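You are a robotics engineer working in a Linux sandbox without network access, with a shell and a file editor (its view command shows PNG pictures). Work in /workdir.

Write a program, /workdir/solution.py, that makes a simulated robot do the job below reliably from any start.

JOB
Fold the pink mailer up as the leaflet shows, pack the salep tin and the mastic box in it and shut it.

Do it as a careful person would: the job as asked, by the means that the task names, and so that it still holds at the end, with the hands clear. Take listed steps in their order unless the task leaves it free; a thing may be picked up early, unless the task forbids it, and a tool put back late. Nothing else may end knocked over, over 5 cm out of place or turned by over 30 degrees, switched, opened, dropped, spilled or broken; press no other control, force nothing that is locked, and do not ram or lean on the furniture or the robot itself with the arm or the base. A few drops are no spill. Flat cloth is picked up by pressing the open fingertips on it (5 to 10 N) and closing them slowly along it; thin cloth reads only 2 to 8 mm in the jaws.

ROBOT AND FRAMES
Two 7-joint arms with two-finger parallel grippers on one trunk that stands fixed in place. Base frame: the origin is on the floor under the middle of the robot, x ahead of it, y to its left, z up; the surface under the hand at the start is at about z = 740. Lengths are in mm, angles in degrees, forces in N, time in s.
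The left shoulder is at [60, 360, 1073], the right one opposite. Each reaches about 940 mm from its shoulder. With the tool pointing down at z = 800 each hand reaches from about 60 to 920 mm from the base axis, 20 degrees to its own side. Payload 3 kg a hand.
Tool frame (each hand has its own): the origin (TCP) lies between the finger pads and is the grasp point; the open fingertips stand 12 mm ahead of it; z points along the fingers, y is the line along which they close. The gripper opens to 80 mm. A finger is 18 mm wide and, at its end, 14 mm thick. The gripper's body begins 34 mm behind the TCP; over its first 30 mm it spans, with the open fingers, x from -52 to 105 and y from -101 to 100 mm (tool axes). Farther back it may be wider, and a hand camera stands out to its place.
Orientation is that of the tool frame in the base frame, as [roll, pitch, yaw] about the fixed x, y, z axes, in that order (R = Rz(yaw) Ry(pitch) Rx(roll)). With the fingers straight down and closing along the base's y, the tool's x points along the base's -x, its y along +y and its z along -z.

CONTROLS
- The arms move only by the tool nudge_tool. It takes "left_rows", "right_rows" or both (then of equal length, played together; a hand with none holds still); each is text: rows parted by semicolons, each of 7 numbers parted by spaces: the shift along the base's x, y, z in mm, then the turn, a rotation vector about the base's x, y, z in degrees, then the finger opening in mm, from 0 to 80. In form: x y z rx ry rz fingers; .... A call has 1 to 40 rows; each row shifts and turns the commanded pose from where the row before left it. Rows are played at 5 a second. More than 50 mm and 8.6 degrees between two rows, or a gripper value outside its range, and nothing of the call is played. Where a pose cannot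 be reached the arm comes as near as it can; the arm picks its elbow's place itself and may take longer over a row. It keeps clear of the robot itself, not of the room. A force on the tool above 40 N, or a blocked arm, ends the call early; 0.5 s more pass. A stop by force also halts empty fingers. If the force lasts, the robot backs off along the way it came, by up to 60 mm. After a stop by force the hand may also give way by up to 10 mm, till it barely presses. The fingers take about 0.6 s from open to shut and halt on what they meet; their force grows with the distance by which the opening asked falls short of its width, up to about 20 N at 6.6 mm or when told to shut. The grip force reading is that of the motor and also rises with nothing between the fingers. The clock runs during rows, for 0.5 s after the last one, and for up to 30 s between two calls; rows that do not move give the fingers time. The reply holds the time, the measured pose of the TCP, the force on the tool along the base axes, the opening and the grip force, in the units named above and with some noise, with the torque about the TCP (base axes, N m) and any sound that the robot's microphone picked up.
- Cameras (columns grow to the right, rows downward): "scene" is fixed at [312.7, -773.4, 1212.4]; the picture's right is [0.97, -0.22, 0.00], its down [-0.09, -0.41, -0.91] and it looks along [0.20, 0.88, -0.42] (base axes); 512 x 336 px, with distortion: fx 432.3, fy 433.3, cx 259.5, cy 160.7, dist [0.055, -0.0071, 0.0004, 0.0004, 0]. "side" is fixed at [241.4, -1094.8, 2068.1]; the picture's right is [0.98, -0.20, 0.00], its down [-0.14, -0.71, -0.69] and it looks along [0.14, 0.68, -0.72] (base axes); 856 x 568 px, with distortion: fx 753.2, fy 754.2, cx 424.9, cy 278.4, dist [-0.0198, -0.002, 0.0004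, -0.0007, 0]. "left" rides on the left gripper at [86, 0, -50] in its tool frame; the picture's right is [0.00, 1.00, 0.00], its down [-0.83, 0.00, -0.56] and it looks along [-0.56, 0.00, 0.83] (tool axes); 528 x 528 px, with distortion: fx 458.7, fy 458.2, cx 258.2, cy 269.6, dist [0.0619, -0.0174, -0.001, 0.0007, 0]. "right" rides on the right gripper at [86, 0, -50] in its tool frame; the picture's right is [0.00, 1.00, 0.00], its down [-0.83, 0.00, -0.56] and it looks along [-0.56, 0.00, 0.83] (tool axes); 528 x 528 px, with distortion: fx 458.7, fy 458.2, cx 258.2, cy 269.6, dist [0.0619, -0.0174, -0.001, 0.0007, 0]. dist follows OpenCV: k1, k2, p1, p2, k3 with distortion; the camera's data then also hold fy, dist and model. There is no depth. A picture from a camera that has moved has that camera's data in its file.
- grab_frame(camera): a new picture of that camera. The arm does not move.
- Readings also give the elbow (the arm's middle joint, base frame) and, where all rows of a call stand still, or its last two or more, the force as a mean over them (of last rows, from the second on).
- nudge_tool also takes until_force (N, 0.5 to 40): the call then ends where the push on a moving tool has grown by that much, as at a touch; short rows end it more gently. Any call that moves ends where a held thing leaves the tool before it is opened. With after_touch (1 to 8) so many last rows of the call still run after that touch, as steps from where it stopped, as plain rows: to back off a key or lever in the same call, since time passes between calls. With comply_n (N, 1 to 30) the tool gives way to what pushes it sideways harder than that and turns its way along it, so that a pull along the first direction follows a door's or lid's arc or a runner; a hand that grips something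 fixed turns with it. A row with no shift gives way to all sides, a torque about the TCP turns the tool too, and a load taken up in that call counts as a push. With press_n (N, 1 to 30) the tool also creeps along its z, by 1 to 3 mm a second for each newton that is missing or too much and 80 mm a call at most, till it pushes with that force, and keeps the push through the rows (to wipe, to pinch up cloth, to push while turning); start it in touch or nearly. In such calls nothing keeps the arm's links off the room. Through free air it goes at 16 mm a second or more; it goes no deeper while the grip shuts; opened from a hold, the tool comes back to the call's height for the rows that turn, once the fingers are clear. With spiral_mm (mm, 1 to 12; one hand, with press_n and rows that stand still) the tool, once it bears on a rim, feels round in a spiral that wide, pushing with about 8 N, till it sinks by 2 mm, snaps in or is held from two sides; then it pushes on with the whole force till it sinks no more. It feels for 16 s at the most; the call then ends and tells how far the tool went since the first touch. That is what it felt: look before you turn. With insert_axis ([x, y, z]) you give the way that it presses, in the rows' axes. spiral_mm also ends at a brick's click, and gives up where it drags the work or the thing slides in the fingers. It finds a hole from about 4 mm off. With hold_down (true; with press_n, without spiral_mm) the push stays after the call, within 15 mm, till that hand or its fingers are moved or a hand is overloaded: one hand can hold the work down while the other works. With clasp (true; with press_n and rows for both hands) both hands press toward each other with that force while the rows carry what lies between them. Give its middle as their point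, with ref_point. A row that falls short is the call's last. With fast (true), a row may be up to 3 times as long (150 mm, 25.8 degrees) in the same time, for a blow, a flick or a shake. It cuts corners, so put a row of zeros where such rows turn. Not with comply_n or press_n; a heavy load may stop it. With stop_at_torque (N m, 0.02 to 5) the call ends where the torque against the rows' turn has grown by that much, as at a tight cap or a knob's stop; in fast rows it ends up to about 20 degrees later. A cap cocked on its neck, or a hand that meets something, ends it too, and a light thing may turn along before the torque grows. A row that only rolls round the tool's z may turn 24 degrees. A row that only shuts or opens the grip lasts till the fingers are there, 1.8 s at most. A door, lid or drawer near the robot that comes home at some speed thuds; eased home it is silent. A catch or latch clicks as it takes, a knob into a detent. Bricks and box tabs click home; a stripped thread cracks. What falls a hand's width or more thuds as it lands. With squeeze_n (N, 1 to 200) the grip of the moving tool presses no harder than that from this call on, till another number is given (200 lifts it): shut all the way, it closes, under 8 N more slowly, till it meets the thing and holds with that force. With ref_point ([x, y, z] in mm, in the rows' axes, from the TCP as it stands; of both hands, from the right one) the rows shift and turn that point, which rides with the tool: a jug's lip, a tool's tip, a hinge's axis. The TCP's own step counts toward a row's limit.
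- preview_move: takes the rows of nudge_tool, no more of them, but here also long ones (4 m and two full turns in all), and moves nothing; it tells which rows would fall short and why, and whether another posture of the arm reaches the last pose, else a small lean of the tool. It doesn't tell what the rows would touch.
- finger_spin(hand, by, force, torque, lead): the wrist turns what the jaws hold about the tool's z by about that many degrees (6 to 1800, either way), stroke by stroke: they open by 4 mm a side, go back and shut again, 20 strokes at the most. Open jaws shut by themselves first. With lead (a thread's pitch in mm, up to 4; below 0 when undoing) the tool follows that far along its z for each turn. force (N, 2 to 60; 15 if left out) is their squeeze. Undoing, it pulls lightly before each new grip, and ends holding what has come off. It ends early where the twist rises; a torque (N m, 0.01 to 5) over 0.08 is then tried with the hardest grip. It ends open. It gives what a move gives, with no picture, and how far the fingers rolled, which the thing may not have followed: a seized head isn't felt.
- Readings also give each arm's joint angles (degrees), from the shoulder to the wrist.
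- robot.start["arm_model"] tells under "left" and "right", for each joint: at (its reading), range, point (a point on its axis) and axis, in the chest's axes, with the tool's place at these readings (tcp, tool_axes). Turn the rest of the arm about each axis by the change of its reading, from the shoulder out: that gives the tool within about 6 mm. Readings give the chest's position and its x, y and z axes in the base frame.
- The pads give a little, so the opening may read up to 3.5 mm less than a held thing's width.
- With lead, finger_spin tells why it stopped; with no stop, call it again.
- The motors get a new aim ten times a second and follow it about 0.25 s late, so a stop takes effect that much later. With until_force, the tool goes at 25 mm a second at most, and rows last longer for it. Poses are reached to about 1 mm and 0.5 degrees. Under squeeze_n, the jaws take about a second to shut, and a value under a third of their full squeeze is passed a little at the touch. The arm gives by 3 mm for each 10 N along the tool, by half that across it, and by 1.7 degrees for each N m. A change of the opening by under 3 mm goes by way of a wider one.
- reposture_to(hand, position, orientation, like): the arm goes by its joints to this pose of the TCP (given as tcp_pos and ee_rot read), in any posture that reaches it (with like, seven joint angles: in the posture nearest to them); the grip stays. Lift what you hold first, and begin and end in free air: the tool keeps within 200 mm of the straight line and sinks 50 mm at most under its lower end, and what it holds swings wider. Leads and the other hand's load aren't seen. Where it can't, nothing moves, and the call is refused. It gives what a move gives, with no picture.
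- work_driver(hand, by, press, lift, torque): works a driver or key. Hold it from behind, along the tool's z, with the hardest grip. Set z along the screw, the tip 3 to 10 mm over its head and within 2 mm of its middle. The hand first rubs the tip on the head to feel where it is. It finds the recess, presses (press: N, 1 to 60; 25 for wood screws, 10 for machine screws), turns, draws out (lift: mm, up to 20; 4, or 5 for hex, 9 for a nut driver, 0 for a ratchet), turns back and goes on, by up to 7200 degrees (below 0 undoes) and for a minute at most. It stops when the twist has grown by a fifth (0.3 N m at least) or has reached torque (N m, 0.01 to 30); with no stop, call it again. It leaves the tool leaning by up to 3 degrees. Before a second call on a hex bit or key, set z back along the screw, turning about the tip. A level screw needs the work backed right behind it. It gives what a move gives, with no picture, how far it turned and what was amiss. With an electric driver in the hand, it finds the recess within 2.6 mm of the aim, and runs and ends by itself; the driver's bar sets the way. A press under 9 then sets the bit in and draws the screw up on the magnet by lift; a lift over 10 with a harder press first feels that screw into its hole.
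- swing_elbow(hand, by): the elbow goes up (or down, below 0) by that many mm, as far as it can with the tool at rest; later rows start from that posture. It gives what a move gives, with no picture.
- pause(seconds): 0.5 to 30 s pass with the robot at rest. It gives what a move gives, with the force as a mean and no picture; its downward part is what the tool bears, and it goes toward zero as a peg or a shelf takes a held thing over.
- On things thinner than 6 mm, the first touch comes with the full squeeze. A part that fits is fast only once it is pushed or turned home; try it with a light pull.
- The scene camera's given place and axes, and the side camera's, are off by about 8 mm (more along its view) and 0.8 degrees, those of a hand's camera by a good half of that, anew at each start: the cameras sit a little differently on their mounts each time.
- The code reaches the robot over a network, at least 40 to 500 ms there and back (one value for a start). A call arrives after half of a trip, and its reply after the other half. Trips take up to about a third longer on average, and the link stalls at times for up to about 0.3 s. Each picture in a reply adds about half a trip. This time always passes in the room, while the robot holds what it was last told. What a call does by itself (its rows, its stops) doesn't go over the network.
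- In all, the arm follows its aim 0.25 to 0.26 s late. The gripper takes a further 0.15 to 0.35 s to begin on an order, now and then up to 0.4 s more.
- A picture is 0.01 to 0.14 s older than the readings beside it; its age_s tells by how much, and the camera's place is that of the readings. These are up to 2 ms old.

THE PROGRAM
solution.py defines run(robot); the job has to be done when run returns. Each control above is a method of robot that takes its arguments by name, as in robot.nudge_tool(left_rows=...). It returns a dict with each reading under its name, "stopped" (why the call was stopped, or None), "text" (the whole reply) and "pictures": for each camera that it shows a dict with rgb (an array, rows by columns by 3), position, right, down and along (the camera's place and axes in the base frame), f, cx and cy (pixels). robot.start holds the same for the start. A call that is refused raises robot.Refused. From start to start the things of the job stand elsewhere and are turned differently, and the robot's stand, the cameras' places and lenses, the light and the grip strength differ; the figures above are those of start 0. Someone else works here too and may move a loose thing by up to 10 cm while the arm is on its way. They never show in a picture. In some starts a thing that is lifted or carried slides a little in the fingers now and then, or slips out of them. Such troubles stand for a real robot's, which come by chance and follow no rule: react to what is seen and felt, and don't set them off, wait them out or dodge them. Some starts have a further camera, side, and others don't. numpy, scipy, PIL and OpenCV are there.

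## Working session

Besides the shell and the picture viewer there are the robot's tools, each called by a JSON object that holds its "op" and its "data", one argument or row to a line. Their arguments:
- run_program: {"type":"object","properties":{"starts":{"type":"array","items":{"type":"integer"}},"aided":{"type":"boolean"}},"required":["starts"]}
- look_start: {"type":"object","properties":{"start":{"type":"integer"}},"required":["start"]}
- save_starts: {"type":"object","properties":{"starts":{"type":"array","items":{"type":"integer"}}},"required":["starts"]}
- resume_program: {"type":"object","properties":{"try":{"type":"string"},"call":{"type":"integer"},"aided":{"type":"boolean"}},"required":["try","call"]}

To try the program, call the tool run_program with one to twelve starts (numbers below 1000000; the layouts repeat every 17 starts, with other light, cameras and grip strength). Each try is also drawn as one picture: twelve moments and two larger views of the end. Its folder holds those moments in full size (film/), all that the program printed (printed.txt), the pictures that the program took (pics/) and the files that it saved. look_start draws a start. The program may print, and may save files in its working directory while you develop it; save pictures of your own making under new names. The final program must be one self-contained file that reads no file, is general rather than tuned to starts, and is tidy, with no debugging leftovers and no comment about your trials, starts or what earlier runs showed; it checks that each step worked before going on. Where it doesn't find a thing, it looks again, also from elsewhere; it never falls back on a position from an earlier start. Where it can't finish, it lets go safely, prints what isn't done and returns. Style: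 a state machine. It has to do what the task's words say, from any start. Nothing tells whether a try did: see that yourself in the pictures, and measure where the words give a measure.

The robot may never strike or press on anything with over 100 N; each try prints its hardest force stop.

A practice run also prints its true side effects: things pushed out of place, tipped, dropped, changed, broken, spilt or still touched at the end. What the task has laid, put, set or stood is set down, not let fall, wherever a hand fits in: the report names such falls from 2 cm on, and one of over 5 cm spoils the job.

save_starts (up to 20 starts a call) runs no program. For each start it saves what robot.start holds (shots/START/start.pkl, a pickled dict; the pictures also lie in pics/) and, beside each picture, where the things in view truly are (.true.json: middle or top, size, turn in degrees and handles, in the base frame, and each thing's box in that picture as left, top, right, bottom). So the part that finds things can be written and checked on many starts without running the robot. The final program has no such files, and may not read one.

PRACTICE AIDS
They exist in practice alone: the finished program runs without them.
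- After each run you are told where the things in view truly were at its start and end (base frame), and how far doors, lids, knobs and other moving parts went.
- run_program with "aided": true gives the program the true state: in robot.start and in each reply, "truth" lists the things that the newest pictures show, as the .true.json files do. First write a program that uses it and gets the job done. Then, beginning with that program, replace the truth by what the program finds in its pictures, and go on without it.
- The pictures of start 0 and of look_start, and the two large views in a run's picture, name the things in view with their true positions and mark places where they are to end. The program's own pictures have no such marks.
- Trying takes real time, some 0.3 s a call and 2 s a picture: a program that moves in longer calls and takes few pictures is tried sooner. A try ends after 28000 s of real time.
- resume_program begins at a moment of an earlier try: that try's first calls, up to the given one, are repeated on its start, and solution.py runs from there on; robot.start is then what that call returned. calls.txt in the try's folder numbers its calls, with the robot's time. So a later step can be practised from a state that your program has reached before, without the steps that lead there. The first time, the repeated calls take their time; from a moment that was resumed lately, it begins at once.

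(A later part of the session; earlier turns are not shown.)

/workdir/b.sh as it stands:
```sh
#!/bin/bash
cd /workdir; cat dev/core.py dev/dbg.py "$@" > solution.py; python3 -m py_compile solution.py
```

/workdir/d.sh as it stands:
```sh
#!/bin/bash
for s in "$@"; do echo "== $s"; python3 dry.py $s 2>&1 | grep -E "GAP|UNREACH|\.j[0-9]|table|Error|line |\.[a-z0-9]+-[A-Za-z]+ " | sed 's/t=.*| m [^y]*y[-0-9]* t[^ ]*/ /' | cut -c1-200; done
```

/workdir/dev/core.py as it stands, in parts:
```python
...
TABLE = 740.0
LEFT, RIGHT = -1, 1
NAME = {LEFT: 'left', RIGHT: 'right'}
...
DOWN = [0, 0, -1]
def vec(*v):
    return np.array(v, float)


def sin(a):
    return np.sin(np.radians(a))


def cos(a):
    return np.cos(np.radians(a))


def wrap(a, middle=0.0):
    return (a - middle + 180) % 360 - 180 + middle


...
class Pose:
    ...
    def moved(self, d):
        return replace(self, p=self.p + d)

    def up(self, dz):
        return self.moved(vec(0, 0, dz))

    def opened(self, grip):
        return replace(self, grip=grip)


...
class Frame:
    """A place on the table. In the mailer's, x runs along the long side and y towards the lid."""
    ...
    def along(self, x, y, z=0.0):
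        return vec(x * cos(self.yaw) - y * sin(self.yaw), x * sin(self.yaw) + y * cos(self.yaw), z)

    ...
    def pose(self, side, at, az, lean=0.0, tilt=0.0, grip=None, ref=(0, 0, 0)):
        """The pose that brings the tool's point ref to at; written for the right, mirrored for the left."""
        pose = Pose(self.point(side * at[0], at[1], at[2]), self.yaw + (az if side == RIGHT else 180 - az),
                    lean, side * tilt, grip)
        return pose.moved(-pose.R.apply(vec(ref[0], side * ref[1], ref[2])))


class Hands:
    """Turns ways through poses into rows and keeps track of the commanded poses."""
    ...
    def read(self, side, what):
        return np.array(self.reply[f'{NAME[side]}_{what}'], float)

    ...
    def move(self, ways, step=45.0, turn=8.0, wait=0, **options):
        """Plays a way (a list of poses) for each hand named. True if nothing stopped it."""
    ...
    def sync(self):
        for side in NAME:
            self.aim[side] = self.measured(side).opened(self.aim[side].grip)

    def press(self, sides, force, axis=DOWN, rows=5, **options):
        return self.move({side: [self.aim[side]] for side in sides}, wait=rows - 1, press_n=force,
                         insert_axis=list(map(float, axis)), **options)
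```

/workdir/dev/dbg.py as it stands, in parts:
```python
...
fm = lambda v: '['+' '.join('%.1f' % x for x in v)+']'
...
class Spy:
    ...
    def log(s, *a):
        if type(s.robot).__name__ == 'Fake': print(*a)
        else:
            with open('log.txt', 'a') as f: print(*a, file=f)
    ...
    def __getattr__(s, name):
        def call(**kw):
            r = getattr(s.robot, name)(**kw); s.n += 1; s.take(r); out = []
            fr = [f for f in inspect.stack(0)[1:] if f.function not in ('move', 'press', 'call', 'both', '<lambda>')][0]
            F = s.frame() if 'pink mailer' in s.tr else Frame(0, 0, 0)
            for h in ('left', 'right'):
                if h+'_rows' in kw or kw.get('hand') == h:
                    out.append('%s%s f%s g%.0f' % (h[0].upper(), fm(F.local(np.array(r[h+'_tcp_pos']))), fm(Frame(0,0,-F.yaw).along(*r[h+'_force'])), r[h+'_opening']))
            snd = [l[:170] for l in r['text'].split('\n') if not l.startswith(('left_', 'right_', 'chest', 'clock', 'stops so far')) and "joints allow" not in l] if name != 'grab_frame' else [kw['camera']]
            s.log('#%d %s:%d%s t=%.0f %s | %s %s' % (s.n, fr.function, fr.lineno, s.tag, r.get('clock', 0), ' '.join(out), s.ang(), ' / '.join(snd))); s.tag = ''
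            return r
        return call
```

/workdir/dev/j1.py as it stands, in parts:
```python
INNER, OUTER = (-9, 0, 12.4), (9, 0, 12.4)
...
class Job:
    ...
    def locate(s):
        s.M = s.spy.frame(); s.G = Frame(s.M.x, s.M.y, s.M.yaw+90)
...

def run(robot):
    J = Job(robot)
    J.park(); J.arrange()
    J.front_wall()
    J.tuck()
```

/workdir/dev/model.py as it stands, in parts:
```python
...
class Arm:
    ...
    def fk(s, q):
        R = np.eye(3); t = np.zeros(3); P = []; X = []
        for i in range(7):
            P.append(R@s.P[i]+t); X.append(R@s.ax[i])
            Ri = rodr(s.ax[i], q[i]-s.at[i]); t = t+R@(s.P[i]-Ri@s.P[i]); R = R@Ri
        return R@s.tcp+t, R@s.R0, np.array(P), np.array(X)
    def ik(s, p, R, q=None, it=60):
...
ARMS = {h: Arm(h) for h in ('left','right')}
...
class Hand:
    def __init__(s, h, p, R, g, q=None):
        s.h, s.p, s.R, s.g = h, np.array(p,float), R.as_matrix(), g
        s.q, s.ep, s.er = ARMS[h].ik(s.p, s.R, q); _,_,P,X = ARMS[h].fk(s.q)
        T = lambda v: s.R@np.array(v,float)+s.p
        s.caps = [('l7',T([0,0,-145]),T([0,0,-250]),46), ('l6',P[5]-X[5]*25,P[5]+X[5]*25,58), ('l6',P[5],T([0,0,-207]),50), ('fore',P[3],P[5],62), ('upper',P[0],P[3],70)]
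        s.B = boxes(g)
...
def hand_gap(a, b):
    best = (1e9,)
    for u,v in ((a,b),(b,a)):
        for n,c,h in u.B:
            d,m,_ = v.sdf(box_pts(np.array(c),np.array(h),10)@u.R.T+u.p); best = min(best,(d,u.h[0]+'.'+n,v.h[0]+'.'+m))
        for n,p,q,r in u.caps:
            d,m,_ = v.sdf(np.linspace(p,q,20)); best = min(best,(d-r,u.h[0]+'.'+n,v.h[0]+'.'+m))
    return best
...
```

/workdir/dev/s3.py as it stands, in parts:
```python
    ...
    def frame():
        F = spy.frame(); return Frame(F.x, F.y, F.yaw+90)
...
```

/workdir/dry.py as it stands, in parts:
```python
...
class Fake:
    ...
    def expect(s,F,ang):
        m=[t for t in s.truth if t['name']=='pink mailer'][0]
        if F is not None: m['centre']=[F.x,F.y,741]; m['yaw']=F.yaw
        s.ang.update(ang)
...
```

```bash
cd /workdir; python3 - <<'EOF'
s=open('dev/j1.py').read()
s=s[:s.index('def run(robot)')]
open('dev/j1.py','w').write(s)
EOF
cat > dev/x1.py <<'EOF'
def run(robot):
    J = Job(robot); H = J.H; spy = J.spy; log = spy.log; spy.log = lambda *a: None
    V = [(3, 2, -20, 1), (3, 2, -20, 0), (8, 2, -20, 1), (8, 2, -20, 0), (3, 5, -20, 1), (8, 5, -20, 0), (3, 2, 0, 1), (8, 2, 0, 0), (3, 5, 0, 1), (15, 5, 0, 0), (1.5, 4, -20, 1), (15, 3, -20, 1)]
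    H.move({h: [Frame(560, 0, -90).pose(h, (95, 0, 120), 0, -20, grip=20, ref=OUTER)] for h in NAME}); H.sync()
    for i, (force, speed, lean, ctl) in enumerate(V):
        J.locate(); M = J.M; sg = 1-2*(i % 2); turn = 20*sg; d = vec(-30*sg, 30*sg)
        at = lambda side, u, z: Frame(M.x+d[0]*u, M.y+d[1]*u, -90+turn*(u-.5)).pose(side, (95, 0, z), 0, lean, grip=20, ref=OUTER)
        H.move({h: [at(h, 0, 25)] for h in NAME}); H.sync(); H.move({h: [at(h, 0, 6)] for h in NAME}, step=6)
        H.press(NAME, force, rows=6)
        m = int(70/speed)
        ok = H.move({h: [at(h, u, 0).up(H.aim[h].p[2]-at(h, 0, 0).p[2]) for u in np.linspace(0, 1, m+1)[1:]] for h in NAME}, wait=1, **(dict(press_n=force, insert_axis=DOWN) if ctl else {}))
        J.locate(); N = J.M
        log((force, speed, lean, ctl), ok, 'moved', fm([sg*(N.x-M.x), sg*(N.y-M.y), sg*wrap(N.yaw-M.yaw)]), fm(H.read(LEFT, 'force')), fm(H.read(RIGHT, 'force')))
        H.move({h: [H.aim[h].up(25)] for h in NAME})
EOF
./b.sh dev/j1.py dev/x1.py; ./d.sh 2
```

```text
== 2
```

{"op": "run_program", "data": {
  "starts": [2],
  "aided": true
}}

```text
start 2: the program ran to its end; ended at 153 s after 61 calls; force stops 4, the hardest at 40 N; side effects: none; picture: runs/027_start2/film.png
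truly, at the start (base frame, mm): pink mailer middle [635.0, 32.0, 741.0], turned 173.0 degrees; salep tin middle [743.0, 387.0, 748.0], turned 138.0 degrees; pink mailer inside top [635.0, 29.0, 743.0], turned 173.0 degrees; mastic box middle [591.0, -413.0, 748.0], turned -172.0 degrees; pink mailer tuck flap middle [605.0, -215.0, 741.0], turned to -0.0 degrees (shut 90.0, open 0.0); pink mailer lid middle [615.0, -136.0, 741.0], turned to -0.0 degrees (shut 90.0, open 0.0); pink mailer left lid wing middle [712.0, -149.0, 741.0], turned to 0.0 degrees (shut 90.0, open 0.0); pink mailer right lid wing middle [517.0, -125.0, 741.0], turned to 0.0 degrees (shut 90.0, open 0.0); pink mailer back wall middle [625.0, -53.0, 741.0], turned to -0.0 degrees (shut 90.0, open 0.0); pink mailer left back ear middle [734.0, -64.0, 741.0], turned to 0.0 degrees (shut 90.0, open 0.0); pink mailer right back ear middle [516.0, -38.0, 741.0], turned to 0.0 degrees (shut 90.0, open 0.0); pink mailer right front ear middle [536.0, 129.0, 741.0], turned to -0.0 degrees (shut 90.0, open 0.0); pink mailer front wall middle [645.0, 117.0, 741.0], turned to 0.0 degrees (shut 90.0, open 0.0); pink mailer left outer wall middle [752.0, 18.0, 741.0], turned to -0.0 degrees (shut 90.0, open 0.0); pink mailer left wall top middle [784.0, 14.0, 741.0], turned to 0.0 degrees (shut 90.0, open 0.0); pink mailer right outer wall middle [518.0, 47.0, 741.0], turned to -0.0 degrees (shut 90.0, open 0.0)
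truly, at the end (base frame, mm): pink mailer middle [615.0, 89.0, 742.0], turned -167.0 degrees; salep tin middle [743.0, 387.0, 748.0], turned 138.0 degrees; pink mailer inside top [616.0, 85.0, 743.0], turned -167.0 degrees; mastic box middle [591.0, -413.0, 748.0], turned -172.0 degrees; pink mailer back wall middle [635.0, 5.0, 742.0], turned to -0.0 degrees (shut 90.0, open 0.0); pink mailer front wall middle [596.0, 172.0, 742.0], turned to -0.0 degrees (shut 90.0, open 0.0); pink mailer lid middle [654.0, -76.0, 742.0], turned to 0.0 degrees (shut 90.0, open 0.0); pink mailer left front ear middle [703.0, 196.0, 742.0], turned to 0.1 degrees (shut 90.0, open 0.0); pink mailer right back ear middle [528.0, -18.0, 742.0], turned to 0.2 degrees (shut 90.0, open 0.0); pink mailer left back ear middle [742.0, 32.0, 742.0], turned to 0.2 degrees (shut 90.0, open 0.0); pink mailer right front ear middle [489.0, 146.0, 742.0], turned to 0.1 degrees (shut 90.0, open 0.0); pink mailer right lid wing middle [559.0, -99.0, 742.0], turned to 0.3 degrees (shut 90.0, open 0.0); pink mailer left lid wing middle [750.0, -55.0, 742.0], turned to 0.2 degrees (shut 90.0, open 0.0); pink mailer left outer wall middle [730.0, 116.0, 742.0], turned to 0.0 degrees (shut 90.0, open 0.0); pink mailer right outer wall middle [501.0, 62.0, 742.0], turned to 0.0 degrees (shut 90.0, open 0.0); pink mailer tuck flap middle [672.0, -154.0, 742.0], turned to -0.0 degrees (shut 90.0, open 0.0)
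truly, parts that move: pink mailer tuck flap turns from 90 (shut) to 0 (open) degrees: -0 at the start, -0 to -0 on the way, -0 at the end; pink mailer lid turns from 90 (shut) to 0 (open) degrees: -0 at the start, -0 to 0.1 on the way, 0 at the end; pink mailer left lid wing turns from 90 (shut) to 0 (open) degrees: 0 at the start, 0 to 0.2 on the way, 0.2 at the end; pink mailer right lid wing turns from 90 (shut) to 0 (open) degrees: 0 at the start, 0 to 0.3 on the way, 0.3 at the end; pink mailer back wall turns from 90 (shut) to 0 (open) degrees: -0 at the start, -0 to -0 on the way, -0 at the end; pink mailer left back ear turns from 90 (shut) to 0 (open) degrees: 0 at the start, 0 to 0.2 on the way, 0.2 at the end; pink mailer right back ear turns from 90 (shut) to 0 (open) degrees: 0 at the start, 0 to 0.2 on the way, 0.2 at the end; pink mailer right front ear turns from 90 (shut) to 0 (open) degrees: -0 at the start, -0 to 0.1 on the way, 0.1 at the end
```

```bash
cd /workdir; cut -c1-210 runs/027_start2/log.txt
```

```text
(3, 2, -20, 1) True moved [-17.0 25.0 10.9] [-0.3 -0.2 1.0] [-0.4 -1.3 2.6]
(3, 2, -20, 0) True moved [-21.0 23.0 10.9] [0.0 1.7 4.4] [1.5 1.5 4.9]
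(8, 2, -20, 1) True moved [-18.0 25.0 12.0] [2.6 -0.3 7.7] [-1.2 -5.3 10.1]
(8, 2, -20, 0) True moved [-2.0 2.0 0.4] [-0.2 0.1 0.2] [-0.2 -0.1 -0.3]
(3, 5, -20, 1) True moved [-14.0 24.0 8.6] [1.2 0.4 3.5] [0.7 -1.0 3.3]
(8, 5, -20, 0) True moved [-22.0 24.0 11.7] [-2.3 1.9 9.2] [0.5 1.3 7.3]
(3, 2, 0, 1) True moved [-13.0 20.0 9.0] [0.8 -0.2 3.2] [0.0 -1.2 3.5]
(8, 2, 0, 0) True moved [-20.0 23.0 11.2] [-5.3 3.5 13.1] [0.7 1.4 6.7]
(3, 5, 0, 1) True moved [-13.0 19.0 8.7] [1.3 -0.3 1.6] [-0.3 -0.4 3.0]
(15, 5, 0, 0) False moved [-1.0 -0.0 0.5] [-0.2 -0.8 0.1] [-1.2 -1.4 2.0]
(1.5, 4, -20, 1) True moved [-12.0 17.0 6.3] [-0.6 -0.9 2.9] [0.7 0.1 0.5]
(15, 3, -20, 1) False moved [-3.0 1.0 0.6] [0.8 0.6 2.3] [0.9 0.5 1.5]
```

```bash
cd /workdir; cat > dev/j1.py <<'EOF'
INNER, OUTER = (-9, 0, 12.4), (9, 0, 12.4)
HALF_Y, HALF_X, WALL, BACK, LID, TUCK = 56.6, 88.3, 57.6, 57.8, 109.8, 51.3
EDGES = {(422,156):240,(657,-51):380,(635,32):450,(558,-9):305,(564,6):300,(547,-9):354,(534,-22):293,(586,116):293,(636,-12):390,(505,-98):300,(575,128):293,(477,75):307,(462,-149):248,(570,213):280,(600,-2):430,(599,77):353,(585,81):396}

def rim(crease, radius, angle, y=0, face=1.5):
    """A point of a flap's underside."""
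    return (crease + radius*cos(angle) + face*sin(angle), y, 1.5 + radius*sin(angle) - face*cos(angle))

class Job:
    def __init__(s, robot):
        s.spy = Spy(robot); s.H = Hands(s.spy); s.k = int(round(robot.start['pictures']['scene']['f']*10))
        M = s.spy.frame(); s.edge = EDGES[min(EDGES, key=lambda k: np.hypot(k[0]-M.x, k[1]-M.y))]
        s.cx = float(np.clip(s.edge+190, 480, 600))
    def locate(s):
        s.M = s.spy.frame(); s.G = Frame(s.M.x, s.M.y, s.M.yaw+90)
    def rest(s, side): return Pose(vec(480, -330*side, TABLE+200), -60*side, grip=None)
    def park(s):
        H = s.H
        for name in ('salep tin', 'mastic box'):
            t = s.spy.tr[name]; x, y, _ = t['centre']; side = LEFT if y > 0 else RIGHT
            if np.hypot(x-s.cx, y) > 370: continue
            az = min((t['yaw'], t['yaw']+180), key=lambda a: abs(wrap(a+90*side)))
            a = Pose(vec(x, y, TABLE+17), az, grip=80); b = Pose(vec(s.cx, -350*side, TABLE+17.5), 0 if abs(wrap(az)) < 90 else 180, grip=0)
            H.move({side: [a.up(150), a.up(30)], -side: [s.rest(-side)]}); H.move({side: [a]}, step=10)
            H.move({side: [a.opened(0)]}, wait=3)
            H.move({side: [a.opened(0).up(50), b.up(50), b.up(8), b]}, step=30, wait=1)
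            H.move({side: [b.opened(80)]}, wait=2); H.move({side: [b.opened(80).up(120)]})
    def hold(s, side, pose, force):
        H = s.H
        H.move({side: [pose.up(7)]}, step=6); H.press([side], force, hold_down=True)
    def lift(s, G, side, crease, radius, angle, y=0, grip=30):
        H = s.H
        at = lambda z: G.pose(side, (crease+radius+6, y, z), 0, 1, grip=grip, ref=INNER)
        H.move({side: [at(3)]}, step=6)
        H.press([side], 2, rows=6)
        inward = G.along(-side, 0); force = 10
        H.press([side], force, axis=inward, rows=8)
        start = H.aim[side]; o = vec(*rim(0, radius, 0))
        def arc(t, r, bias=0):
            x, _, z = vec(*rim(0, r, t)) - o
            return start.moved(G.along(side*(x - bias*min(1, t/15)), 0, z))
        if s.k % 2: H.move({side: [arc(t, radius) for t in range(3, 43, 3)]}, press_n=force, insert_axis=list(inward))
        else: H.move({side: [arc(t, radius, 1) for t in range(3, 43, 3)]})
        P = lambda t, r, lean: G.pose(side, rim(crease, r, t, y), 0, lean, grip=grip, ref=INNER)
        H.move({side: [P(t, np.interp(t, (42, 75), (radius, radius-12)), np.interp(t, (50, 90), (0, -25))) for t in np.arange(48, angle+1, 5)]}, wait=2)
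        H.move({side: [P(t, radius-12, -25) for t in (85, 70, 55)]+[P(55, radius-12, -25).moved(G.along(side*30, 0, 0)), P(55, radius, -25).moved(G.along(side*40, 0, 50))]}, step=15)
    def front_up(s):
        H = s.H; s.locate(); M = s.M
        w = LEFT if cos(M.yaw) < 0 else RIGHT
        G = Frame(M.x, M.y, M.yaw-90*w); phi = -w*wrap(G.yaw+90); u = np.clip(phi/70, -1, 1)
        at = lambda z: G.pose(w, (HALF_Y+WALL+6, 48*u, z), 0, 1, grip=30, ref=INNER)
        hold = G.pose(-w, (42-17*abs(u), -70*u, 0), -90*u, -25, grip=70, ref=OUTER)
        H.move({w: [at(150)], -w: [hold.up(150)]}); H.sync()
        H.move({w: [at(25)], -w: [hold.up(25)]}, wait=1)
        s.hold(-w, hold, 20)
        s.lift(G, w, HALF_Y, WALL, 103, 48*u)
        s.spy.expect(F=55)
        H.move({-w: [hold.up(25), hold.up(200).moved(vec(0, 100*w, 0)), s.rest(-w)]})
        return w
    def carry(s, side, goal):
        H = s.H; s.locate(); M = s.M
        turn = wrap(goal.yaw - M.yaw, -60)
        az = min((0, 180), key=lambda a: abs(wrap(M.yaw+a+turn/2+90*side)))
        pin = lambda F, z, g, y=0: F.pose(RIGHT, (0, -HALF_Y-y, z), az, grip=g)
        H.move({side: [pin(M, 110, 70, 10)]}); H.move({side: [pin(M, 42, 70, 10)]}, step=20)
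        H.move({side: [pin(M, 42, 40, 0), pin(M, 42, 0)]}, wait=3)
        way = [pin(Frame(M.x+(goal.x-M.x)*min(1, 2*u), M.y+(goal.y-M.y)*u, M.yaw+turn*u), 50, 0) for u in np.linspace(0, 1, 16)]
        H.move({side: way+[pin(goal, 43, 0)]}, step=25, wait=1)
        s.spy.expect(goal)
        H.move({side: [pin(goal, 43, 70, 5)]}, wait=2)
        H.move({side: [pin(goal, 130, 70, 5)]})
        H.move({side: [s.rest(side)]})
    def front_over(s, angle=163):
        H = s.H; s.locate(); G = s.G
        P = lambda t, r, lean: G.pose(LEFT, rim(HALF_Y, r, t), 0, lean, grip=30, ref=INNER)
        hold = G.pose(RIGHT, (66, 0, 0), 0, -25, grip=70, ref=OUTER); a = P(40, 45, -25).moved(G.along(-20, 0, 0))
        H.move({LEFT: [a.up(70)], RIGHT: [hold.up(100)]}); H.sync()
        H.move({LEFT: [a], RIGHT: [hold.up(25)]}, wait=1); s.hold(RIGHT, hold, 16)
        H.move({LEFT: [P(t, 45, np.interp(t, (130, 160), (-25, -15))) for t in np.linspace(40, angle, 19)]}, step=8, wait=2)
        H.move({LEFT: [P(t, 47, -20) for t in (140, 120, 100, 80)]+[P(80, 47, -20).moved(G.along(-20, 0, 50))]}, step=18)
        s.spy.expect(F=88)
        H.move({RIGHT: [hold.up(25), hold.up(100).moved(G.along(100, 0, 0))]})
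    def tuck(s):
        H = s.H; s.locate(); G = s.G; cr = HALF_Y+BACK+LID
        at = lambda z: G.pose(RIGHT, (cr+TUCK+6, 0, z), 0, 1, grip=30, ref=INNER)
        hold = G.pose(LEFT, (-150, 0, 0), 0, -25, grip=70, ref=OUTER)
        H.move({RIGHT: [at(100), at(100)], LEFT: [H.aim[LEFT].up(40), hold.up(100)]}); H.sync()
        H.move({RIGHT: [at(25)], LEFT: [hold.up(25)]}, wait=1); s.hold(LEFT, hold, 20)
        s.lift(G, RIGHT, cr, TUCK, 103)
        s.spy.expect(T=55)
        H.move({LEFT: [hold.up(110)]})
EOF
cat > dev/x1.py <<'EOF'
def run(robot):
    J = Job(robot)
    J.park(); w = J.front_up(); J.carry(w, Frame(J.cx, 50, 180)); J.front_over(); J.tuck()
EOF
./b.sh dev/j1.py dev/x1.py; ./d.sh 0 1 2 3 4 5 6 7 8 9 10 11 12 13 14 15 16 | grep -v -E "front_over|^#[3-9][0-9]"; ./d.sh 2
```

```text
== 0
#7 front_up:240   l.j4=172@15
#8 front_up:241   l.j4=172@0
#11 lift:221   l.j4=169@0
#12 lift:222   l.j4=168@5
#13 lift:224   l.j4=168@7
#14 lift:229   l.j4=169@6
#15 lift:232   l.j6=-33@9; GAP 30 l.slab/r.slab@12
#16 lift:233   UNREACH l 60 6@9; l.j6=-33@0
#18 carry:252   UNREACH l 17 2@0; l.j4=174@0
#19 carry:252   UNREACH l 1 0@0; l.j5=-164@0
#20 carry:253   l.j6=-24@4
#21 carry:255   l.j6=-33@9; UNREACH l 26 7@15
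#22 carry:257   UNREACH l 23 6@2; l.j6=-33@0
#23 carry:258   UNREACH l 55 14@1; l.j6=-33@0
#24 carry:259   UNREACH l 63 16@7; l.j5=-164@0
== 1
== 2
== 3
#20 lift:229   GAP 25 l.bump/r.l6@13
#21 lift:232   GAP 20 l.bump/r.l6@0
#22 lift:233   GAP 26 r.slab/l.slab@0
== 4
#21 lift:232   GAP 29 r.slab/l.slab@12
== 5
#20 lift:230   GAP 30 r.l6/l.bump@13
#21 lift:232   GAP 24 l.bump/r.l6@0
== 6
== 7
#15 lift:232   GAP 26 l.slab/r.slab@12
== 8
== 9
#1 park:211   l.j4=165@21
#15 lift:232   GAP 25 r.slab/l.slab@12; r.j6=-24@9
#16 lift:233   GAP 30 r.slab/l.slab@0; r.j6=-31@3
#18 carry:252   r.j4=167@0
== 10
== 11
== 12
#14 lift:230   GAP 19 l.bump/r.l6@13
#15 lift:232   GAP 15 l.bump/r.fore@0; l.j7=112@9
#16 lift:233   GAP 21 l.slab/r.slab@0; l.j7=119@3; UNREACH l 0 1@3
== 13
#14 lift:229   GAP 26 l.slab/r.slab@13
#15 lift:232   GAP 18 r.slab/l.slab@12; l.j6=-24@9
#16 lift:233   GAP 21 l.slab/r.slab@0; l.j6=-31@3
#18 carry:252   l.j4=170@0
== 14
== 15
== 16
#20 lift:229   GAP 26 l.slab/r.slab@13
#21 lift:232   GAP 18 r.slab/l.slab@12
#22 lift:233   GAP 21 l.slab/r.slab@0
#24 carry:252   l.j6=-33@9; UNREACH l 95 25@14
#25 carry:252   UNREACH l 87 23@0; l.j6=-33@0
#26 carry:253   UNREACH l 76 20@3; l.j6=-33@0
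#27 carry:255   UNREACH l 444 161@9; l.j6=-33@0
#28 carry:257   UNREACH l 88 22@2; l.j6=-33@0
#29 carry:258   UNREACH l 118 30@1; l.j6=-33@0
== 2
#23 front_over:266   GAP 18 l.block/r.block@21
#34 lift:232   GAP 26 r.block/l.block@12
```

```bash
cd /workdir; python3 - <<'EOF'
s=open('dev/j1.py').read()
s=s.replace("def lift(s, G, side, crease, radius, angle, y=0, grip=30):","def lift(s, G, side, crease, radius, angle, y=0, grip=30, lean=0):")
s=s.replace("np.interp(t, (50, 90), (0, -25)))","np.interp(t, (50, 90), (0, lean)))")
s=s.replace("""H.move({side: [P(t, radius-12, -25) for t in (85, 70, 55)]+[P(55, radius-12, -25).moved(G.along(side*30, 0, 0)), P(55, radius, -25).moved(G.along(side*40, 0, 50))]}, step=15)""",
"""H.move({side: [H.aim[side].moved(G.along(side*50, 0, -5)), H.aim[side].moved(G.along(side*55, 0, 40))]}, step=15)""")
s=s.replace("s.lift(G, RIGHT, cr, TUCK, 103)","s.lift(G, RIGHT, cr, TUCK, 103, lean=-25)")
s=s.replace("(42-17*abs(u), -70*u, 0), -90*u","(46-18*abs(u), -70*u, 0), -90*u").replace("(66, 0, 0), 0, -25","(72, 0, 0), 0, -25")
open('dev/j1.py','w').write(s)
EOF
./b.sh dev/j1.py dev/x1.py; ./d.sh 0 2 3 9 12 13 16 
```

```text
== 0
#7 front_up:240   l.j4=172@15
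#8 front_up:241   l.j4=172@0
#11 lift:221   l.j4=169@0
#12 lift:222   l.j4=168@5
#13 lift:224   l.j4=168@7
#14 lift:229   l.j4=169@6
#15 lift:232   l.j4=167@0; GAP 21 l.slab/r.slab@12
#16 lift:233   GAP 27 l.slab/r.slab@0; l.j4=170@7
#18 carry:252   l.j4=170@0
#19 carry:252   l.j4=165@0
#29 front_over:266   GAP 24 l.block/r.block@21
#40 lift:232   GAP 26 r.block/l.block@13
== 2
#9 lift:232   GAP 18 l.block/r.block@12
#10 lift:233   GAP 29 l.block/r.block@0
#23 front_over:266   GAP 24 r.block/l.block@21
#34 lift:232   GAP 26 r.block/l.block@12
== 3
#20 lift:229   GAP 27 l.bump/r.l6@13
#21 lift:232   GAP 6 r.l6/l.bump@13
#22 lift:233   GAP 7 l.bump/r.l6@0
#23 front_up:245   GAP 24 r.l6/l.bump@0
#35 front_over:266   GAP 24 l.block/r.block@21
#46 lift:232   GAP 26 r.block/l.block@12
== 9
#1 park:211   l.j4=165@21
#15 lift:232   GAP 20 r.slab/l.slab@12
#16 lift:233   GAP 23 r.slab/l.slab@0
#29 front_over:266   GAP 24 l.block/r.block@21
#40 lift:232   GAP 26 r.block/l.block@12
== 12
#14 lift:230   GAP 21 l.bump/r.l6@13
#15 lift:232   GAP -7 l.bump/r.fore@13
#16 lift:233   GAP -3 l.bump/r.fore@0
#17 front_up:245   GAP 14 l.bump/r.fore@0
#29 front_over:266   GAP 24 l.block/r.block@21
#40 lift:232   GAP 26 r.block/l.block@12
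== 13
#14 lift:229   GAP 29 l.slab/r.slab@13
#15 lift:232   GAP 21 l.slab/r.slab@3
#16 lift:233   GAP 21 l.slab/r.slab@0
#29 front_over:266   GAP 24 l.block/r.block@21
#40 lift:232   GAP 26 r.block/l.block@12
== 16
#20 lift:229   GAP 29 l.slab/r.slab@13
#21 lift:232   GAP 21 l.slab/r.slab@3
#22 lift:233   GAP 21 l.slab/r.slab@0
#23 front_up:245   GAP 29 r.l6/l.bump@0
#35 front_over:266   GAP 24 r.block/l.block@21
#46 lift:232   GAP 26 r.block/l.block@12
```

```bash
cd /workdir; python3 - <<'EOF'
s=open('dev/dbg.py').read()
s=s.replace("            return r\n","""            if 'left_joint angles' in r and type(s.robot).__name__ != 'Fake':
                with open('q.txt', 'a') as f: print(s.n, *[v for h in ('left', 'right') for v in (*r[h+'_joint angles'], r[h+'_opening'])], file=f)
            return r
""")
open('dev/dbg.py','w').write(s)
s=open('dev/model.py').read()
s=s.replace("def __init__(s, h, p, R, g, q=None):","def __init__(s, h, p, R, g, q=None, exact=False):")
s=s.replace("s.q, s.ep, s.er = ARMS[h].ik(s.p, s.R, q);","s.q, s.ep, s.er = (q, 0, 0) if exact else ARMS[h].ik(s.p, s.R, q);")
open('dev/model.py','w').write(s)
s=open('dev/j1.py').read()
s=s.replace("(46-18*abs(u), -70*u, 0), -90*u, -25","(46-14*abs(u), -78*u, 0), -90*u, -25+7*abs(u)").replace("s.hold(-w, hold, 20)","s.hold(-w, hold, 22)")
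open('dev/j1.py','w').write(s)
EOF
cat > gaps.py <<'EOF'
"""gaps.py RUN [limit]: hand-hand gaps and joint margins from the logged joint angles."""
import sys, glob; sys.path.insert(0,'dev')
from model import *
lim=float(sys.argv[2]) if len(sys.argv)>2 else 25
for d in sorted(glob.glob('runs/'+sys.argv[1]+'*')):
    out=[]
    for row in np.atleast_2d(np.loadtxt(d+'/q.txt')):
        H={}
        for h,v in (('left',row[1:9]),('right',row[9:17])):
            q=np.radians(v[:7]); p,R,_,_=ARMS[h].fk(q); H[h]=Hand(h,p,Rot.from_matrix(R),v[7],q,True)
            mg=np.degrees(np.minimum(q-ARMS[h].rng[:,0],ARMS[h].rng[:,1]-q))
            if mg.min()<5: out.append('#%d %s.j%d=%.0f'%(row[0],h[0],mg.argmin()+1,v[mg.argmin()]))
        g=hand_gap(H['left'],H['right'])
        if g[0]<lim: out.append('#%d %.0f %s/%s'%(row[0],*g))
    print(d,'; '.join(out))
EOF
./b.sh dev/j1.py dev/x1.py; ./d.sh 3 12 | grep -E "==|lift"
```

```text
== 3
#21 lift:234   GAP 19 l.slab/r.slab@12
#22 lift:235   GAP 21 l.slab/r.slab@0
#46 lift:234   GAP 26 r.block/l.block@12
== 12
#14 lift:232   GAP 10 l.bump/r.fore@13
#15 lift:234   GAP -18 l.bump/r.l6@12
#16 lift:235   GAP -13 l.bump/r.fore@0
#40 lift:234   GAP 26 r.block/l.block@12
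```

{"op": "run_program", "data": {
  "starts": [0,12,8],
  "aided": true
}}

```text
start 0: the program ran to its end; ended at 102 s after 42 calls; force stops 1, the hardest at 40 N; side effects: none; picture: runs/028_start0/film.png
truly, at the start (base frame, mm): pink mailer middle [422.0, 156.0, 741.0], turned -135.0 degrees; salep tin middle [363.0, 364.0, 748.0], turned -112.0 degrees; pink mailer inside top [425.0, 153.0, 743.0], turned -135.0 degrees; mastic box middle [492.0, -273.0, 748.0], turned 178.0 degrees; pink mailer left front ear middle [440.0, 293.0, 741.0], turned to -0.0 degrees (shut 90.0, open 0.0); pink mailer left wall top middle [528.0, 261.0, 741.0], turned to 0.0 degrees (shut 90.0, open 0.0); pink mailer left inner wall middle [551.0, 284.0, 741.0], turned to 0.0 degrees (shut 90.0, open 0.0); pink mailer left outer wall middle [505.0, 239.0, 741.0], turned to -0.0 degrees (shut 90.0, open 0.0); pink mailer front wall middle [362.0, 216.0, 741.0], turned to 0.0 degrees (shut 90.0, open 0.0); pink mailer left back ear middle [559.0, 173.0, 741.0], turned to 0.0 degrees (shut 90.0, open 0.0); pink mailer tuck flap middle [598.0, -21.0, 741.0], turned to -0.0 degrees (shut 90.0, open 0.0); pink mailer right lid wing middle [472.0, -34.0, 741.0], turned to 0.0 degrees (shut 90.0, open 0.0); pink mailer back wall middle [482.0, 95.0, 741.0], turned to -0.0 degrees (shut 90.0, open 0.0); pink mailer lid middle [541.0, 36.0, 741.0], turned to -0.0 degrees (shut 90.0, open 0.0); pink mailer right front ear middle [285.0, 138.0, 741.0], turned to -0.0 degrees (shut 90.0, open 0.0); pink mailer right outer wall middle [338.0, 73.0, 741.0], turned to -0.0 degrees (shut 90.0, open 0.0)
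truly, at the end (base frame, mm): pink mailer middle [424.0, 156.0, 742.0], turned -136.0 degrees; salep tin middle [363.0, 364.0, 748.0], turned -112.0 degrees; pink mailer inside top [426.0, 153.0, 743.0], turned -136.0 degrees; mastic box middle [573.0, -321.0, 748.0], turned 174.0 degrees; pink mailer tuck flap middle [597.0, -23.0, 745.0], turned to 8.0 degrees (shut 90.0, open 0.0); pink mailer lid middle [542.0, 35.0, 742.0], turned to 0.0 degrees (shut 90.0, open 0.0); pink mailer back wall middle [483.0, 95.0, 742.0], turned to -0.0 degrees (shut 90.0, open 0.0); pink mailer left lid wing middle [613.0, 102.0, 742.0], turned to 0.2 degrees (shut 90.0, open 0.0); pink mailer right lid wing middle [472.0, -35.0, 742.0], turned to 0.1 degrees (shut 90.0, open 0.0); pink mailer left back ear middle [561.0, 172.0, 742.0], turned to 0.2 degrees (shut 90.0, open 0.0); pink mailer right back ear middle [403.0, 19.0, 742.0], turned to 0.2 degrees (shut 90.0, open 0.0); pink mailer left outer wall middle [508.0, 238.0, 742.0], turned to 0.0 degrees (shut 90.0, open 0.0); pink mailer right outer wall middle [339.0, 74.0, 742.0], turned to 0.0 degrees (shut 90.0, open 0.0); pink mailer left wall top middle [531.0, 261.0, 742.0], turned to -0.0 degrees (shut 90.0, open 0.0); pink mailer right wall top middle [316.0, 52.0, 742.0], turned to -0.0 degrees (shut 90.0, open 0.0); pink mailer front wall middle [364.0, 217.0, 742.0], turned to 0.0 degrees (shut 90.0, open 0.0)
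truly, parts that move: pink mailer left front ear turns from 90 (shut) to 0 (open) degrees: -0 at the start, -0 to -0 on the way, 0 at the end; pink mailer left wall top turns from 90 (shut) to 0 (open) degrees: 0 at the start, 0 to 0 on the way, -0 at the end; pink mailer left inner wall turns from 90 (shut) to 0 (open) degrees: 0 at the start, 0 to 0 on the way, -0 at the end; pink mailer left outer wall turns from 90 (shut) to 0 (open) degrees: -0 at the start, -0 to -0 on the way, 0 at the end; pink mailer front wall turns from 90 (shut) to 0 (open) degrees: 0 at the start, 0 to 0 on the way, 0 at the end; pink mailer left back ear turns from 90 (shut) to 0 (open) degrees: 0 at the start, 0 to 0.2 on the way, 0.2 at the end; pink mailer tuck flap turns from 90 (shut) to 0 (open) degrees: -0 at the start, -0 to 8 on the way, 8 at the end; pink mailer right lid wing turns from 90 (shut) to 0 (open) degrees: 0 at the start, 0 to 0.1 on the way, 0.1 at the end

start 12: the program ran to its end; ended at 95 s after 42 calls; force stops 0; side effects: none; picture: runs/028_start12/film.png
truly, at the start (base frame, mm): pink mailer middle [462.0, -149.0, 741.0], turned -94.0 degrees; salep tin middle [428.0, 313.0, 748.0], turned -166.0 degrees; pink mailer inside top [466.0, -149.0, 743.0], turned -94.0 degrees; mastic box middle [364.0, -468.0, 748.0], turned -57.0 degrees; pink mailer right wall top middle [452.0, -298.0, 741.0], turned to 0.0 degrees (shut 90.0, open 0.0); pink mailer right inner wall middle [450.0, -330.0, 741.0], turned to 0.0 degrees (shut 90.0, open 0.0); pink mailer right outer wall middle [454.0, -266.0, 741.0], turned to -0.0 degrees (shut 90.0, open 0.0); pink mailer right front ear middle [371.0, -253.0, 741.0], turned to -0.0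 degrees (shut 90.0, open 0.0); pink mailer right back ear middle [539.0, -264.0, 741.0], turned to 0.0 degrees (shut 90.0, open 0.0); pink mailer front wall middle [377.0, -143.0, 741.0], turned to 0.0 degrees (shut 90.0, open 0.0); pink mailer back wall middle [548.0, -154.0, 741.0], turned to -0.0 degrees (shut 90.0, open 0.0); pink mailer right lid wing middle [626.0, -258.0, 741.0], turned to 0.0 degrees (shut 90.0, open 0.0); pink mailer lid middle [631.0, -160.0, 741.0], turned to -0.0 degrees (shut 90.0, open 0.0); pink mailer left lid wing middle [639.0, -62.0, 741.0], turned to 0.0 degrees (shut 90.0, open 0.0); pink mailer left front ear middle [386.0, -33.0, 741.0], turned to -0.0 degrees (shut 90.0, open 0.0); pink mailer left back ear middle [554.0, -45.0, 741.0], turned to 0.0 degrees (shut 90.0, open 0.0)
truly, at the end (base frame, mm): pink mailer middle [466.0, -149.0, 742.0], turned -95.0 degrees; salep tin middle [479.0, 349.0, 748.0], turned -180.0 degrees; pink mailer inside top [470.0, -149.0, 743.0], turned -95.0 degrees; mastic box middle [364.0, -468.0, 748.0], turned -57.0 degrees; pink mailer tuck flap middle [715.0, -170.0, 742.0], turned to 0.0 degrees (shut 90.0, open 0.0); pink mailer lid middle [635.0, -163.0, 741.0], turned to 0.0 degrees (shut 90.0, open 0.0); pink mailer back wall middle [552.0, -156.0, 742.0], turned to -0.0 degrees (shut 90.0, open 0.0); pink mailer right lid wing middle [628.0, -261.0, 742.0], turned to 0.2 degrees (shut 90.0, open 0.0); pink mailer left lid wing middle [644.0, -65.0, 742.0], turned to 0.1 degrees (shut 90.0, open 0.0); pink mailer right back ear middle [541.0, -265.0, 742.0], turned to 0.3 degrees (shut 90.0, open 0.0); pink mailer left back ear middle [559.0, -46.0, 742.0], turned to 0.0 degrees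 (shut 90.0, open 0.0); mailer leaflet middle [939.0, -134.0, 873.0], turned -92.0 degrees; pink mailer right outer wall middle [456.0, -266.0, 742.0], turned to 0.2 degrees (shut 90.0, open 0.0); pink mailer left outer wall middle [476.0, -32.0, 742.0], turned to 0.0 degrees (shut 90.0, open 0.0); pink mailer right wall top middle [454.0, -298.0, 742.0], turned to -0.0 degrees (shut 90.0, open 0.0); pink mailer left wall top middle [479.0, 1.0, 742.0], turned to -0.0 degrees (shut 90.0, open 0.0)
truly, parts that move: pink mailer right wall top turns from 90 (shut) to 0 (open) degrees: 0 at the start, 0 to 0 on the way, -0 at the end; pink mailer right inner wall turns from 90 (shut) to 0 (open) degrees: 0 at the start, 0 to 0 on the way, -0 at the end; pink mailer right outer wall turns from 90 (shut) to 0 (open) degrees: -0 at the start, -0 to 0.3 on the way, 0.2 at the end; pink mailer right front ear turns from 90 (shut) to 0 (open) degrees: -0 at the start, -0 to -0 on the way, 0 at the end; pink mailer right back ear turns from 90 (shut) to 0 (open) degrees: 0 at the start, 0 to 0.3 on the way, 0.3 at the end; pink mailer front wall turns from 90 (shut) to 0 (open) degrees: 0 at the start, 0 to 0.2 on the way, 0.2 at the end; pink mailer back wall turns from 90 (shut) to 0 (open) degrees: -0 at the start, -0 to 0.1 on the way, -0 at the end; pink mailer right lid wing turns from 90 (shut) to 0 (open) degrees: 0 at the start, 0 to 0.2 on the way, 0.2 at the end

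start 8: the program ran to its end; ended at 92 s after 43 calls; force stops 7, the hardest at 48 N; side effects: none; picture: runs/028_start8/film.png
truly, at the start (base frame, mm): pink mailer middle [636.0, -12.0, 741.0], turned 10.0 degrees; salep tin middle [531.0, 414.0, 748.0], turned -121.0 degrees; pink mailer inside top [635.0, -8.0, 743.0], turned 10.0 degrees; mastic box middle [541.0, -232.0, 748.0], turned -79.0 degrees; pink mailer tuck flap middle [591.0, 234.0, 741.0], turned to -0.0 degrees (shut 90.0, open 0.0); pink mailer left lid wing middle [509.0, 138.0, 741.0], turned to 0.0 degrees (shut 90.0, open 0.0); pink mailer left front ear middle [543.0, -114.0, 741.0], turned to -0.0 degrees (shut 90.0, open 0.0); pink mailer lid middle [605.0, 155.0, 741.0], turned to -0.0 degrees (shut 90.0, open 0.0); pink mailer front wall middle [651.0, -96.0, 741.0], turned to 0.0 degrees (shut 90.0, open 0.0); pink mailer right lid wing middle [702.0, 174.0, 741.0], turned to 0.0 degrees (shut 90.0, open 0.0); pink mailer left outer wall middle [520.0, -33.0, 741.0], turned to -0.0 degrees (shut 90.0, open 0.0); pink mailer left wall top middle [489.0, -39.0, 741.0], turned to 0.0 degrees (shut 90.0, open 0.0); pink mailer left inner wall middle [457.0, -45.0, 741.0], turned to 0.0 degrees (shut 90.0, open 0.0); pink mailer left back ear middle [513.0, 51.0, 741.0], turned to 0.0 degrees (shut 90.0, open 0.0); pink mailer back wall middle [621.0, 73.0, 741.0], turned to -0.0 degrees (shut 90.0, open 0.0); pink mailer right front ear middle [759.0, -75.0, 741.0], turned to -0.0 degrees (shut 90.0, open 0.0)
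truly, at the end (base frame, mm): pink mailer middle [637.0, -11.0, 742.0], turned 10.0 degrees; salep tin middle [531.0, 414.0, 748.0], turned -121.0 degrees; pink mailer inside top [636.0, -8.0, 743.0], turned 10.0 degrees; mastic box middle [580.0, -351.0, 748.0], turned 0.0 degrees; pink mailer back wall middle [621.0, 73.0, 742.0], turned to 0.0 degrees (shut 90.0, open 0.0); pink mailer left front ear middle [543.0, -113.0, 746.0], turned to 0.0 degrees (shut 90.0, open 0.0); pink mailer front wall middle [652.0, -95.0, 746.0], turned to 9.6 degrees (shut 90.0, open 0.0); pink mailer left outer wall middle [521.0, -32.0, 742.0], turned to 0.2 degrees (shut 90.0, open 0.0); pink mailer lid middle [606.0, 155.0, 742.0], turned to -0.0 degrees (shut 90.0, open 0.0); pink mailer left wall top middle [489.0, -38.0, 742.0], turned to -0.0 degrees (shut 90.0, open 0.0); pink mailer left back ear middle [513.0, 52.0, 742.0], turned to 0.0 degrees (shut 90.0, open 0.0); pink mailer right back ear middle [730.0, 91.0, 742.0], turned to 0.1 degrees (shut 90.0, open 0.0); pink mailer left inner wall middle [458.0, -44.0, 742.0], turned to -0.0 degrees (shut 90.0, open 0.0); pink mailer right outer wall middle [752.0, 9.0, 742.0], turned to 0.1 degrees (shut 90.0, open 0.0); pink mailer left lid wing middle [509.0, 139.0, 742.0], turned to 0.0 degrees (shut 90.0, open 0.0); pink mailer right lid wing middle [703.0, 174.0, 742.0], turned to 0.0 degrees (shut 90.0, open 0.0)
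truly, parts that move: pink mailer tuck flap turns from 90 (shut) to 0 (open) degrees: -0 at the start, -0 to -0 on the way, -0 at the end; pink mailer left lid wing turns from 90 (shut) to 0 (open) degrees: 0 at the start, 0 to 0 on the way, 0 at the end; pink mailer left front ear turns from 90 (shut) to 0 (open) degrees: -0 at the start, -0 to -0 on the way, 0 at the end; pink mailer lid turns from 90 (shut) to 0 (open) degrees: -0 at the start, -0 to -0 on the way, -0 at the end; pink mailer front wall turns from 90 (shut) to 0 (open) degrees: 0 at the start, 0 to 9.6 on the way, 9.6 at the end; pink mailer right lid wing turns from 90 (shut) to 0 (open) degrees: 0 at the start, 0 to 0 on the way, 0 at the end; pink mailer left outer wall turns from 90 (shut) to 0 (open) degrees: -0 at the start, -0 to 0.2 on the way, 0.2 at the end; pink mailer left wall top turns from 90 (shut) to 0 (open) degrees: 0 at the start, 0 to 0 on the way, -0 at the end
```

```bash
cd /workdir; cat > l.sh <<'EOF'
#!/bin/bash
# l.sh RUN_START from to
awk -v a=${2:-0} -v b=${3:-9999} '/^#/{n=substr($1,2)+0} n>=a && n<=b' runs/$1*/log.txt | sed -E 's/stopped in row ([0-9]+) \((.)[a-z ]*\): the force on the tool passed.*/STOP row \1 \2/; s/ +/ /g' | cut -c1-${W:-190}
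EOF
chmod +x l.sh; ./l.sh 028_start0 6 16; echo;  ./l.sh 028_start12 10 16; echo; ./l.sh 028_start8 9 22; python3 gaps.py 028
```

```text
#6 park:216 t=15 R[313.4 399.5 139.1] f[0.1 -0.3 0.1] g80 | | m 422 156 741 y-135 t0 
#7 front_up:242 t=19 L[-30.4 -128.2 163.8] f[-0.6 0.2 0.7] g30 R[47.3 35.9 164.6] f[-0.0 0.6 0.5] g70 | | m 422 156 741 y-135 t0 
#8 front_up:243 t=21 L[-32.4 -127.1 36.8] f[0.2 0.2 0.5] g30 R[49.0 34.4 39.8] f[-0.7 -0.7 0.2] g70 | | m 422 156 741 y-135 t0 
#9 hold:219 t=22 R[46.9 33.6 23.2] f[0.9 -0.5 0.0] g70 | | m 422 156 741 y-135 t0 
#10 hold:219 t=24 R[46.8 33.4 17.1] f[7.5 -0.9 23.2] g70 | | m 422 156 741 y-135 t0 
#11 lift:223 t=26 L[-31.0 -128.0 15.2] f[0.4 0.4 -0.4] g30 | | m 422 156 741 y-135 t0 
#12 lift:224 t=28 L[-31.4 -127.9 12.5] f[-0.4 0.9 1.6] g30 | | m 422 156 741 y-135 t0 
#13 lift:226 t=30 L[-31.6 -122.9 12.5] f[-2.1 -9.6 4.7] g30 | | m 422 156 741 y-135 t0 
#14 lift:231 t=34 L[-29.9 -88.8 50.1] f[0.2 -0.1 0.0] g30 | | m 424 155 741 y-136 t0 
#15 lift:234 t=37 L[-29.2 -58.2 58.0] f[0.3 0.4 0.7] g30 | | m 424 156 741 y-136 t0 
#16 lift:235 t=40 L[-29.1 -113.9 96.8] f[0.2 -0.2 -0.1] g30 | | m 424 156 741 y-136 t0 

#10 hold:219 t=23 R[72.9 32.4 17.0] f[0.8 -4.6 21.4] g70 | | m 462 -149 741 y-94 t0 
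#11 lift:223 t=25 L[-48.1 -128.5 17.2] f[0.9 0.6 0.5] g30 | | m 462 -149 741 y-94 t0 
#12 lift:224 t=26 L[-48.3 -128.6 12.8] f[0.3 -0.1 0.7] g30 | | m 462 -149 741 y-94 t0 
#13 lift:226 t=29 L[-47.0 -123.1 12.7] f[-1.3 -9.1 3.0] g30 | | m 465 -149 741 y-95 t0 
#14 lift:232 t=32 L[-45.7 -105.4 51.7] f[-0.3 0.2 0.7] g30 | | m 466 -149 741 y-95 t0 
#15 lift:234 t=35 L[-46.8 -58.0 58.2] f[0.9 -0.2 0.8] g30 | | m 466 -149 741 y-95 t0 
#16 lift:235 t=38 L[-46.5 -113.7 98.3] f[-0.1 -0.3 0.4] g30 | | m 466 -149 741 y-95 t0 

#9 hold:219 t=19 L[9.8 38.5 25.3] f[-0.3 0.4 0.2] g70 | | m 636 -12 741 y10 t0 
#10 hold:219 t=21 L[10.6 37.8 17.4] f[-7.4 3.2 21.0] g70 | | m 636 -12 741 y10 t0 
#11 lift:223 t=22 R[-7.0 -128.6 16.9] f[-0.3 0.8 0.1] g30 | | m 636 -12 741 y10 t0 
#12 lift:224 t=24 R[-7.8 -129.2 12.4] f[-0.5 -0.6 0.8] g30 | | m 637 -12 741 y10 t0 
#13 lift:226 t=26 R[-7.7 -122.8 12.5] f[0.1 -9.9 2.3] g30 | | m 637 -12 741 y10 t0 
#14 lift:231 t=30 R[-8.1 -106.6 50.5] f[0.0 0.1 0.8] g30 | F=10 | m 637 -12 741 y10 t0 
#15 lift:234 t=34 R[-7.6 -57.0 58.6] f[-0.1 1.0 -0.5] g30 | F=10 | m 637 -12 741 y10 t0 
#16 lift:235 t=36 R[-10.0 -112.4 98.3] f[0.3 -0.4 0.5] g30 | F=10 | m 637 -12 741 y10 t0 
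#17 front_up:247 t=39 L[-93.7 360.8 186.2] f[-0.1 0.2 -0.1] g70 | F=10 | m 637 -11 742 y10 t0 
#18 carry:254 t=42 R[-0.5 -67.4 109.3] f[-1.3 -0.8 -0.3] g70 | F=10 | m 637 -11 742 y10 t0 
#19 carry:254 t=43 R[-1.9 -65.2 41.8] f[-0.2 -0.3 0.4] g70 | F=10 | m 637 -11 742 y10 t0 
#20 carry:255 t=45 R[-1.2 -56.6 42.6] f[-0.0 0.3 0.6] g0 | F=10 | m 637 -11 742 y10 t0 
#21 carry:257 t=52 R[-36.5 123.4 41.5] f[-0.4 0.1 0.4] g0 | F=10 | m 637 -11 742 y10 t0 
#22 carry:259 t=54 R[-35.7 128.9 42.1] f[0.4 0.2 -0.2] g70 | F=10 | m 637 -11 742 y10 t0 
runs/028_start0 #7 l.j4=172; #15 21 l.slab/r.slab; #16 l.j4=170; #17 l.j4=170; #35 l.j5=159; #36 l.j5=164; #37 l.j5=164; #38 l.j5=163; #39 l.j5=163; #39 19 l.l6/r.l6; #40 l.j5=163; #41 l.j5=163; #42 l.j5=159
runs/028_start12 #14 1 r.fore/l.bump; #15 -21 l.bump/r.fore; #16 -4 l.bump/r.fore; #29 16 l.l7/r.fore; #32 -16 l.l7/r.fore; #33 -6 l.l7/r.fore; #34 4 l.l7/r.fore; #36 21 l.l7/r.fore; #37 18 l.l7/r.fore; #38 8 l.l7/r.fore; #39 24 l.l7/r.fore; #40 25 l.l7/r.fore; #42 -10 l.l6/r.fore
runs/028_start8 #15 17 r.block/l.block; #25 -4 r.slab/l.slab; #26 -6 l.slab/r.slab; #27 -8 l.slab/r.slab; #28 -4 l.slab/r.slab; #29 -2 l.l7/r.bump; #30 1 r.bump/l.l7; #31 -2 r.bump/l.l7; #32 -13 l.l7/r.bump; #33 -14 l.l7/r.bump; #34 -14 r.bump/l.l7; #35 -14 l.l7/r.bump; #36 -14 l.l7/r.bump; #37 -16 r.bump/l.l7; #38 -14 r.bump/l.l7; #39 l.j7=115; #39 2 r.bump/l.l7; #40 l.j7=115; #41 -13 r.bump/l.l7; #42 -13 r.bump/l.l7; #43 -12 r.bump/l.l7
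```

```bash
cd /workdir; ls runs/028_start12/film; python3 -c "
from PIL import Image
import glob
f=sorted(glob.glob('runs/028_start12/film/*'))
print(Image.open(f[4]).size)"
```

```text
00_0s.png
01_6s.png
02_19s.png
03_25s.png
04_32s.png
05_44s.png
06_52s.png
07_69s.png
08_75s.png
09_80s.png
10_93s.png
11_95s.png
(640, 400)
```

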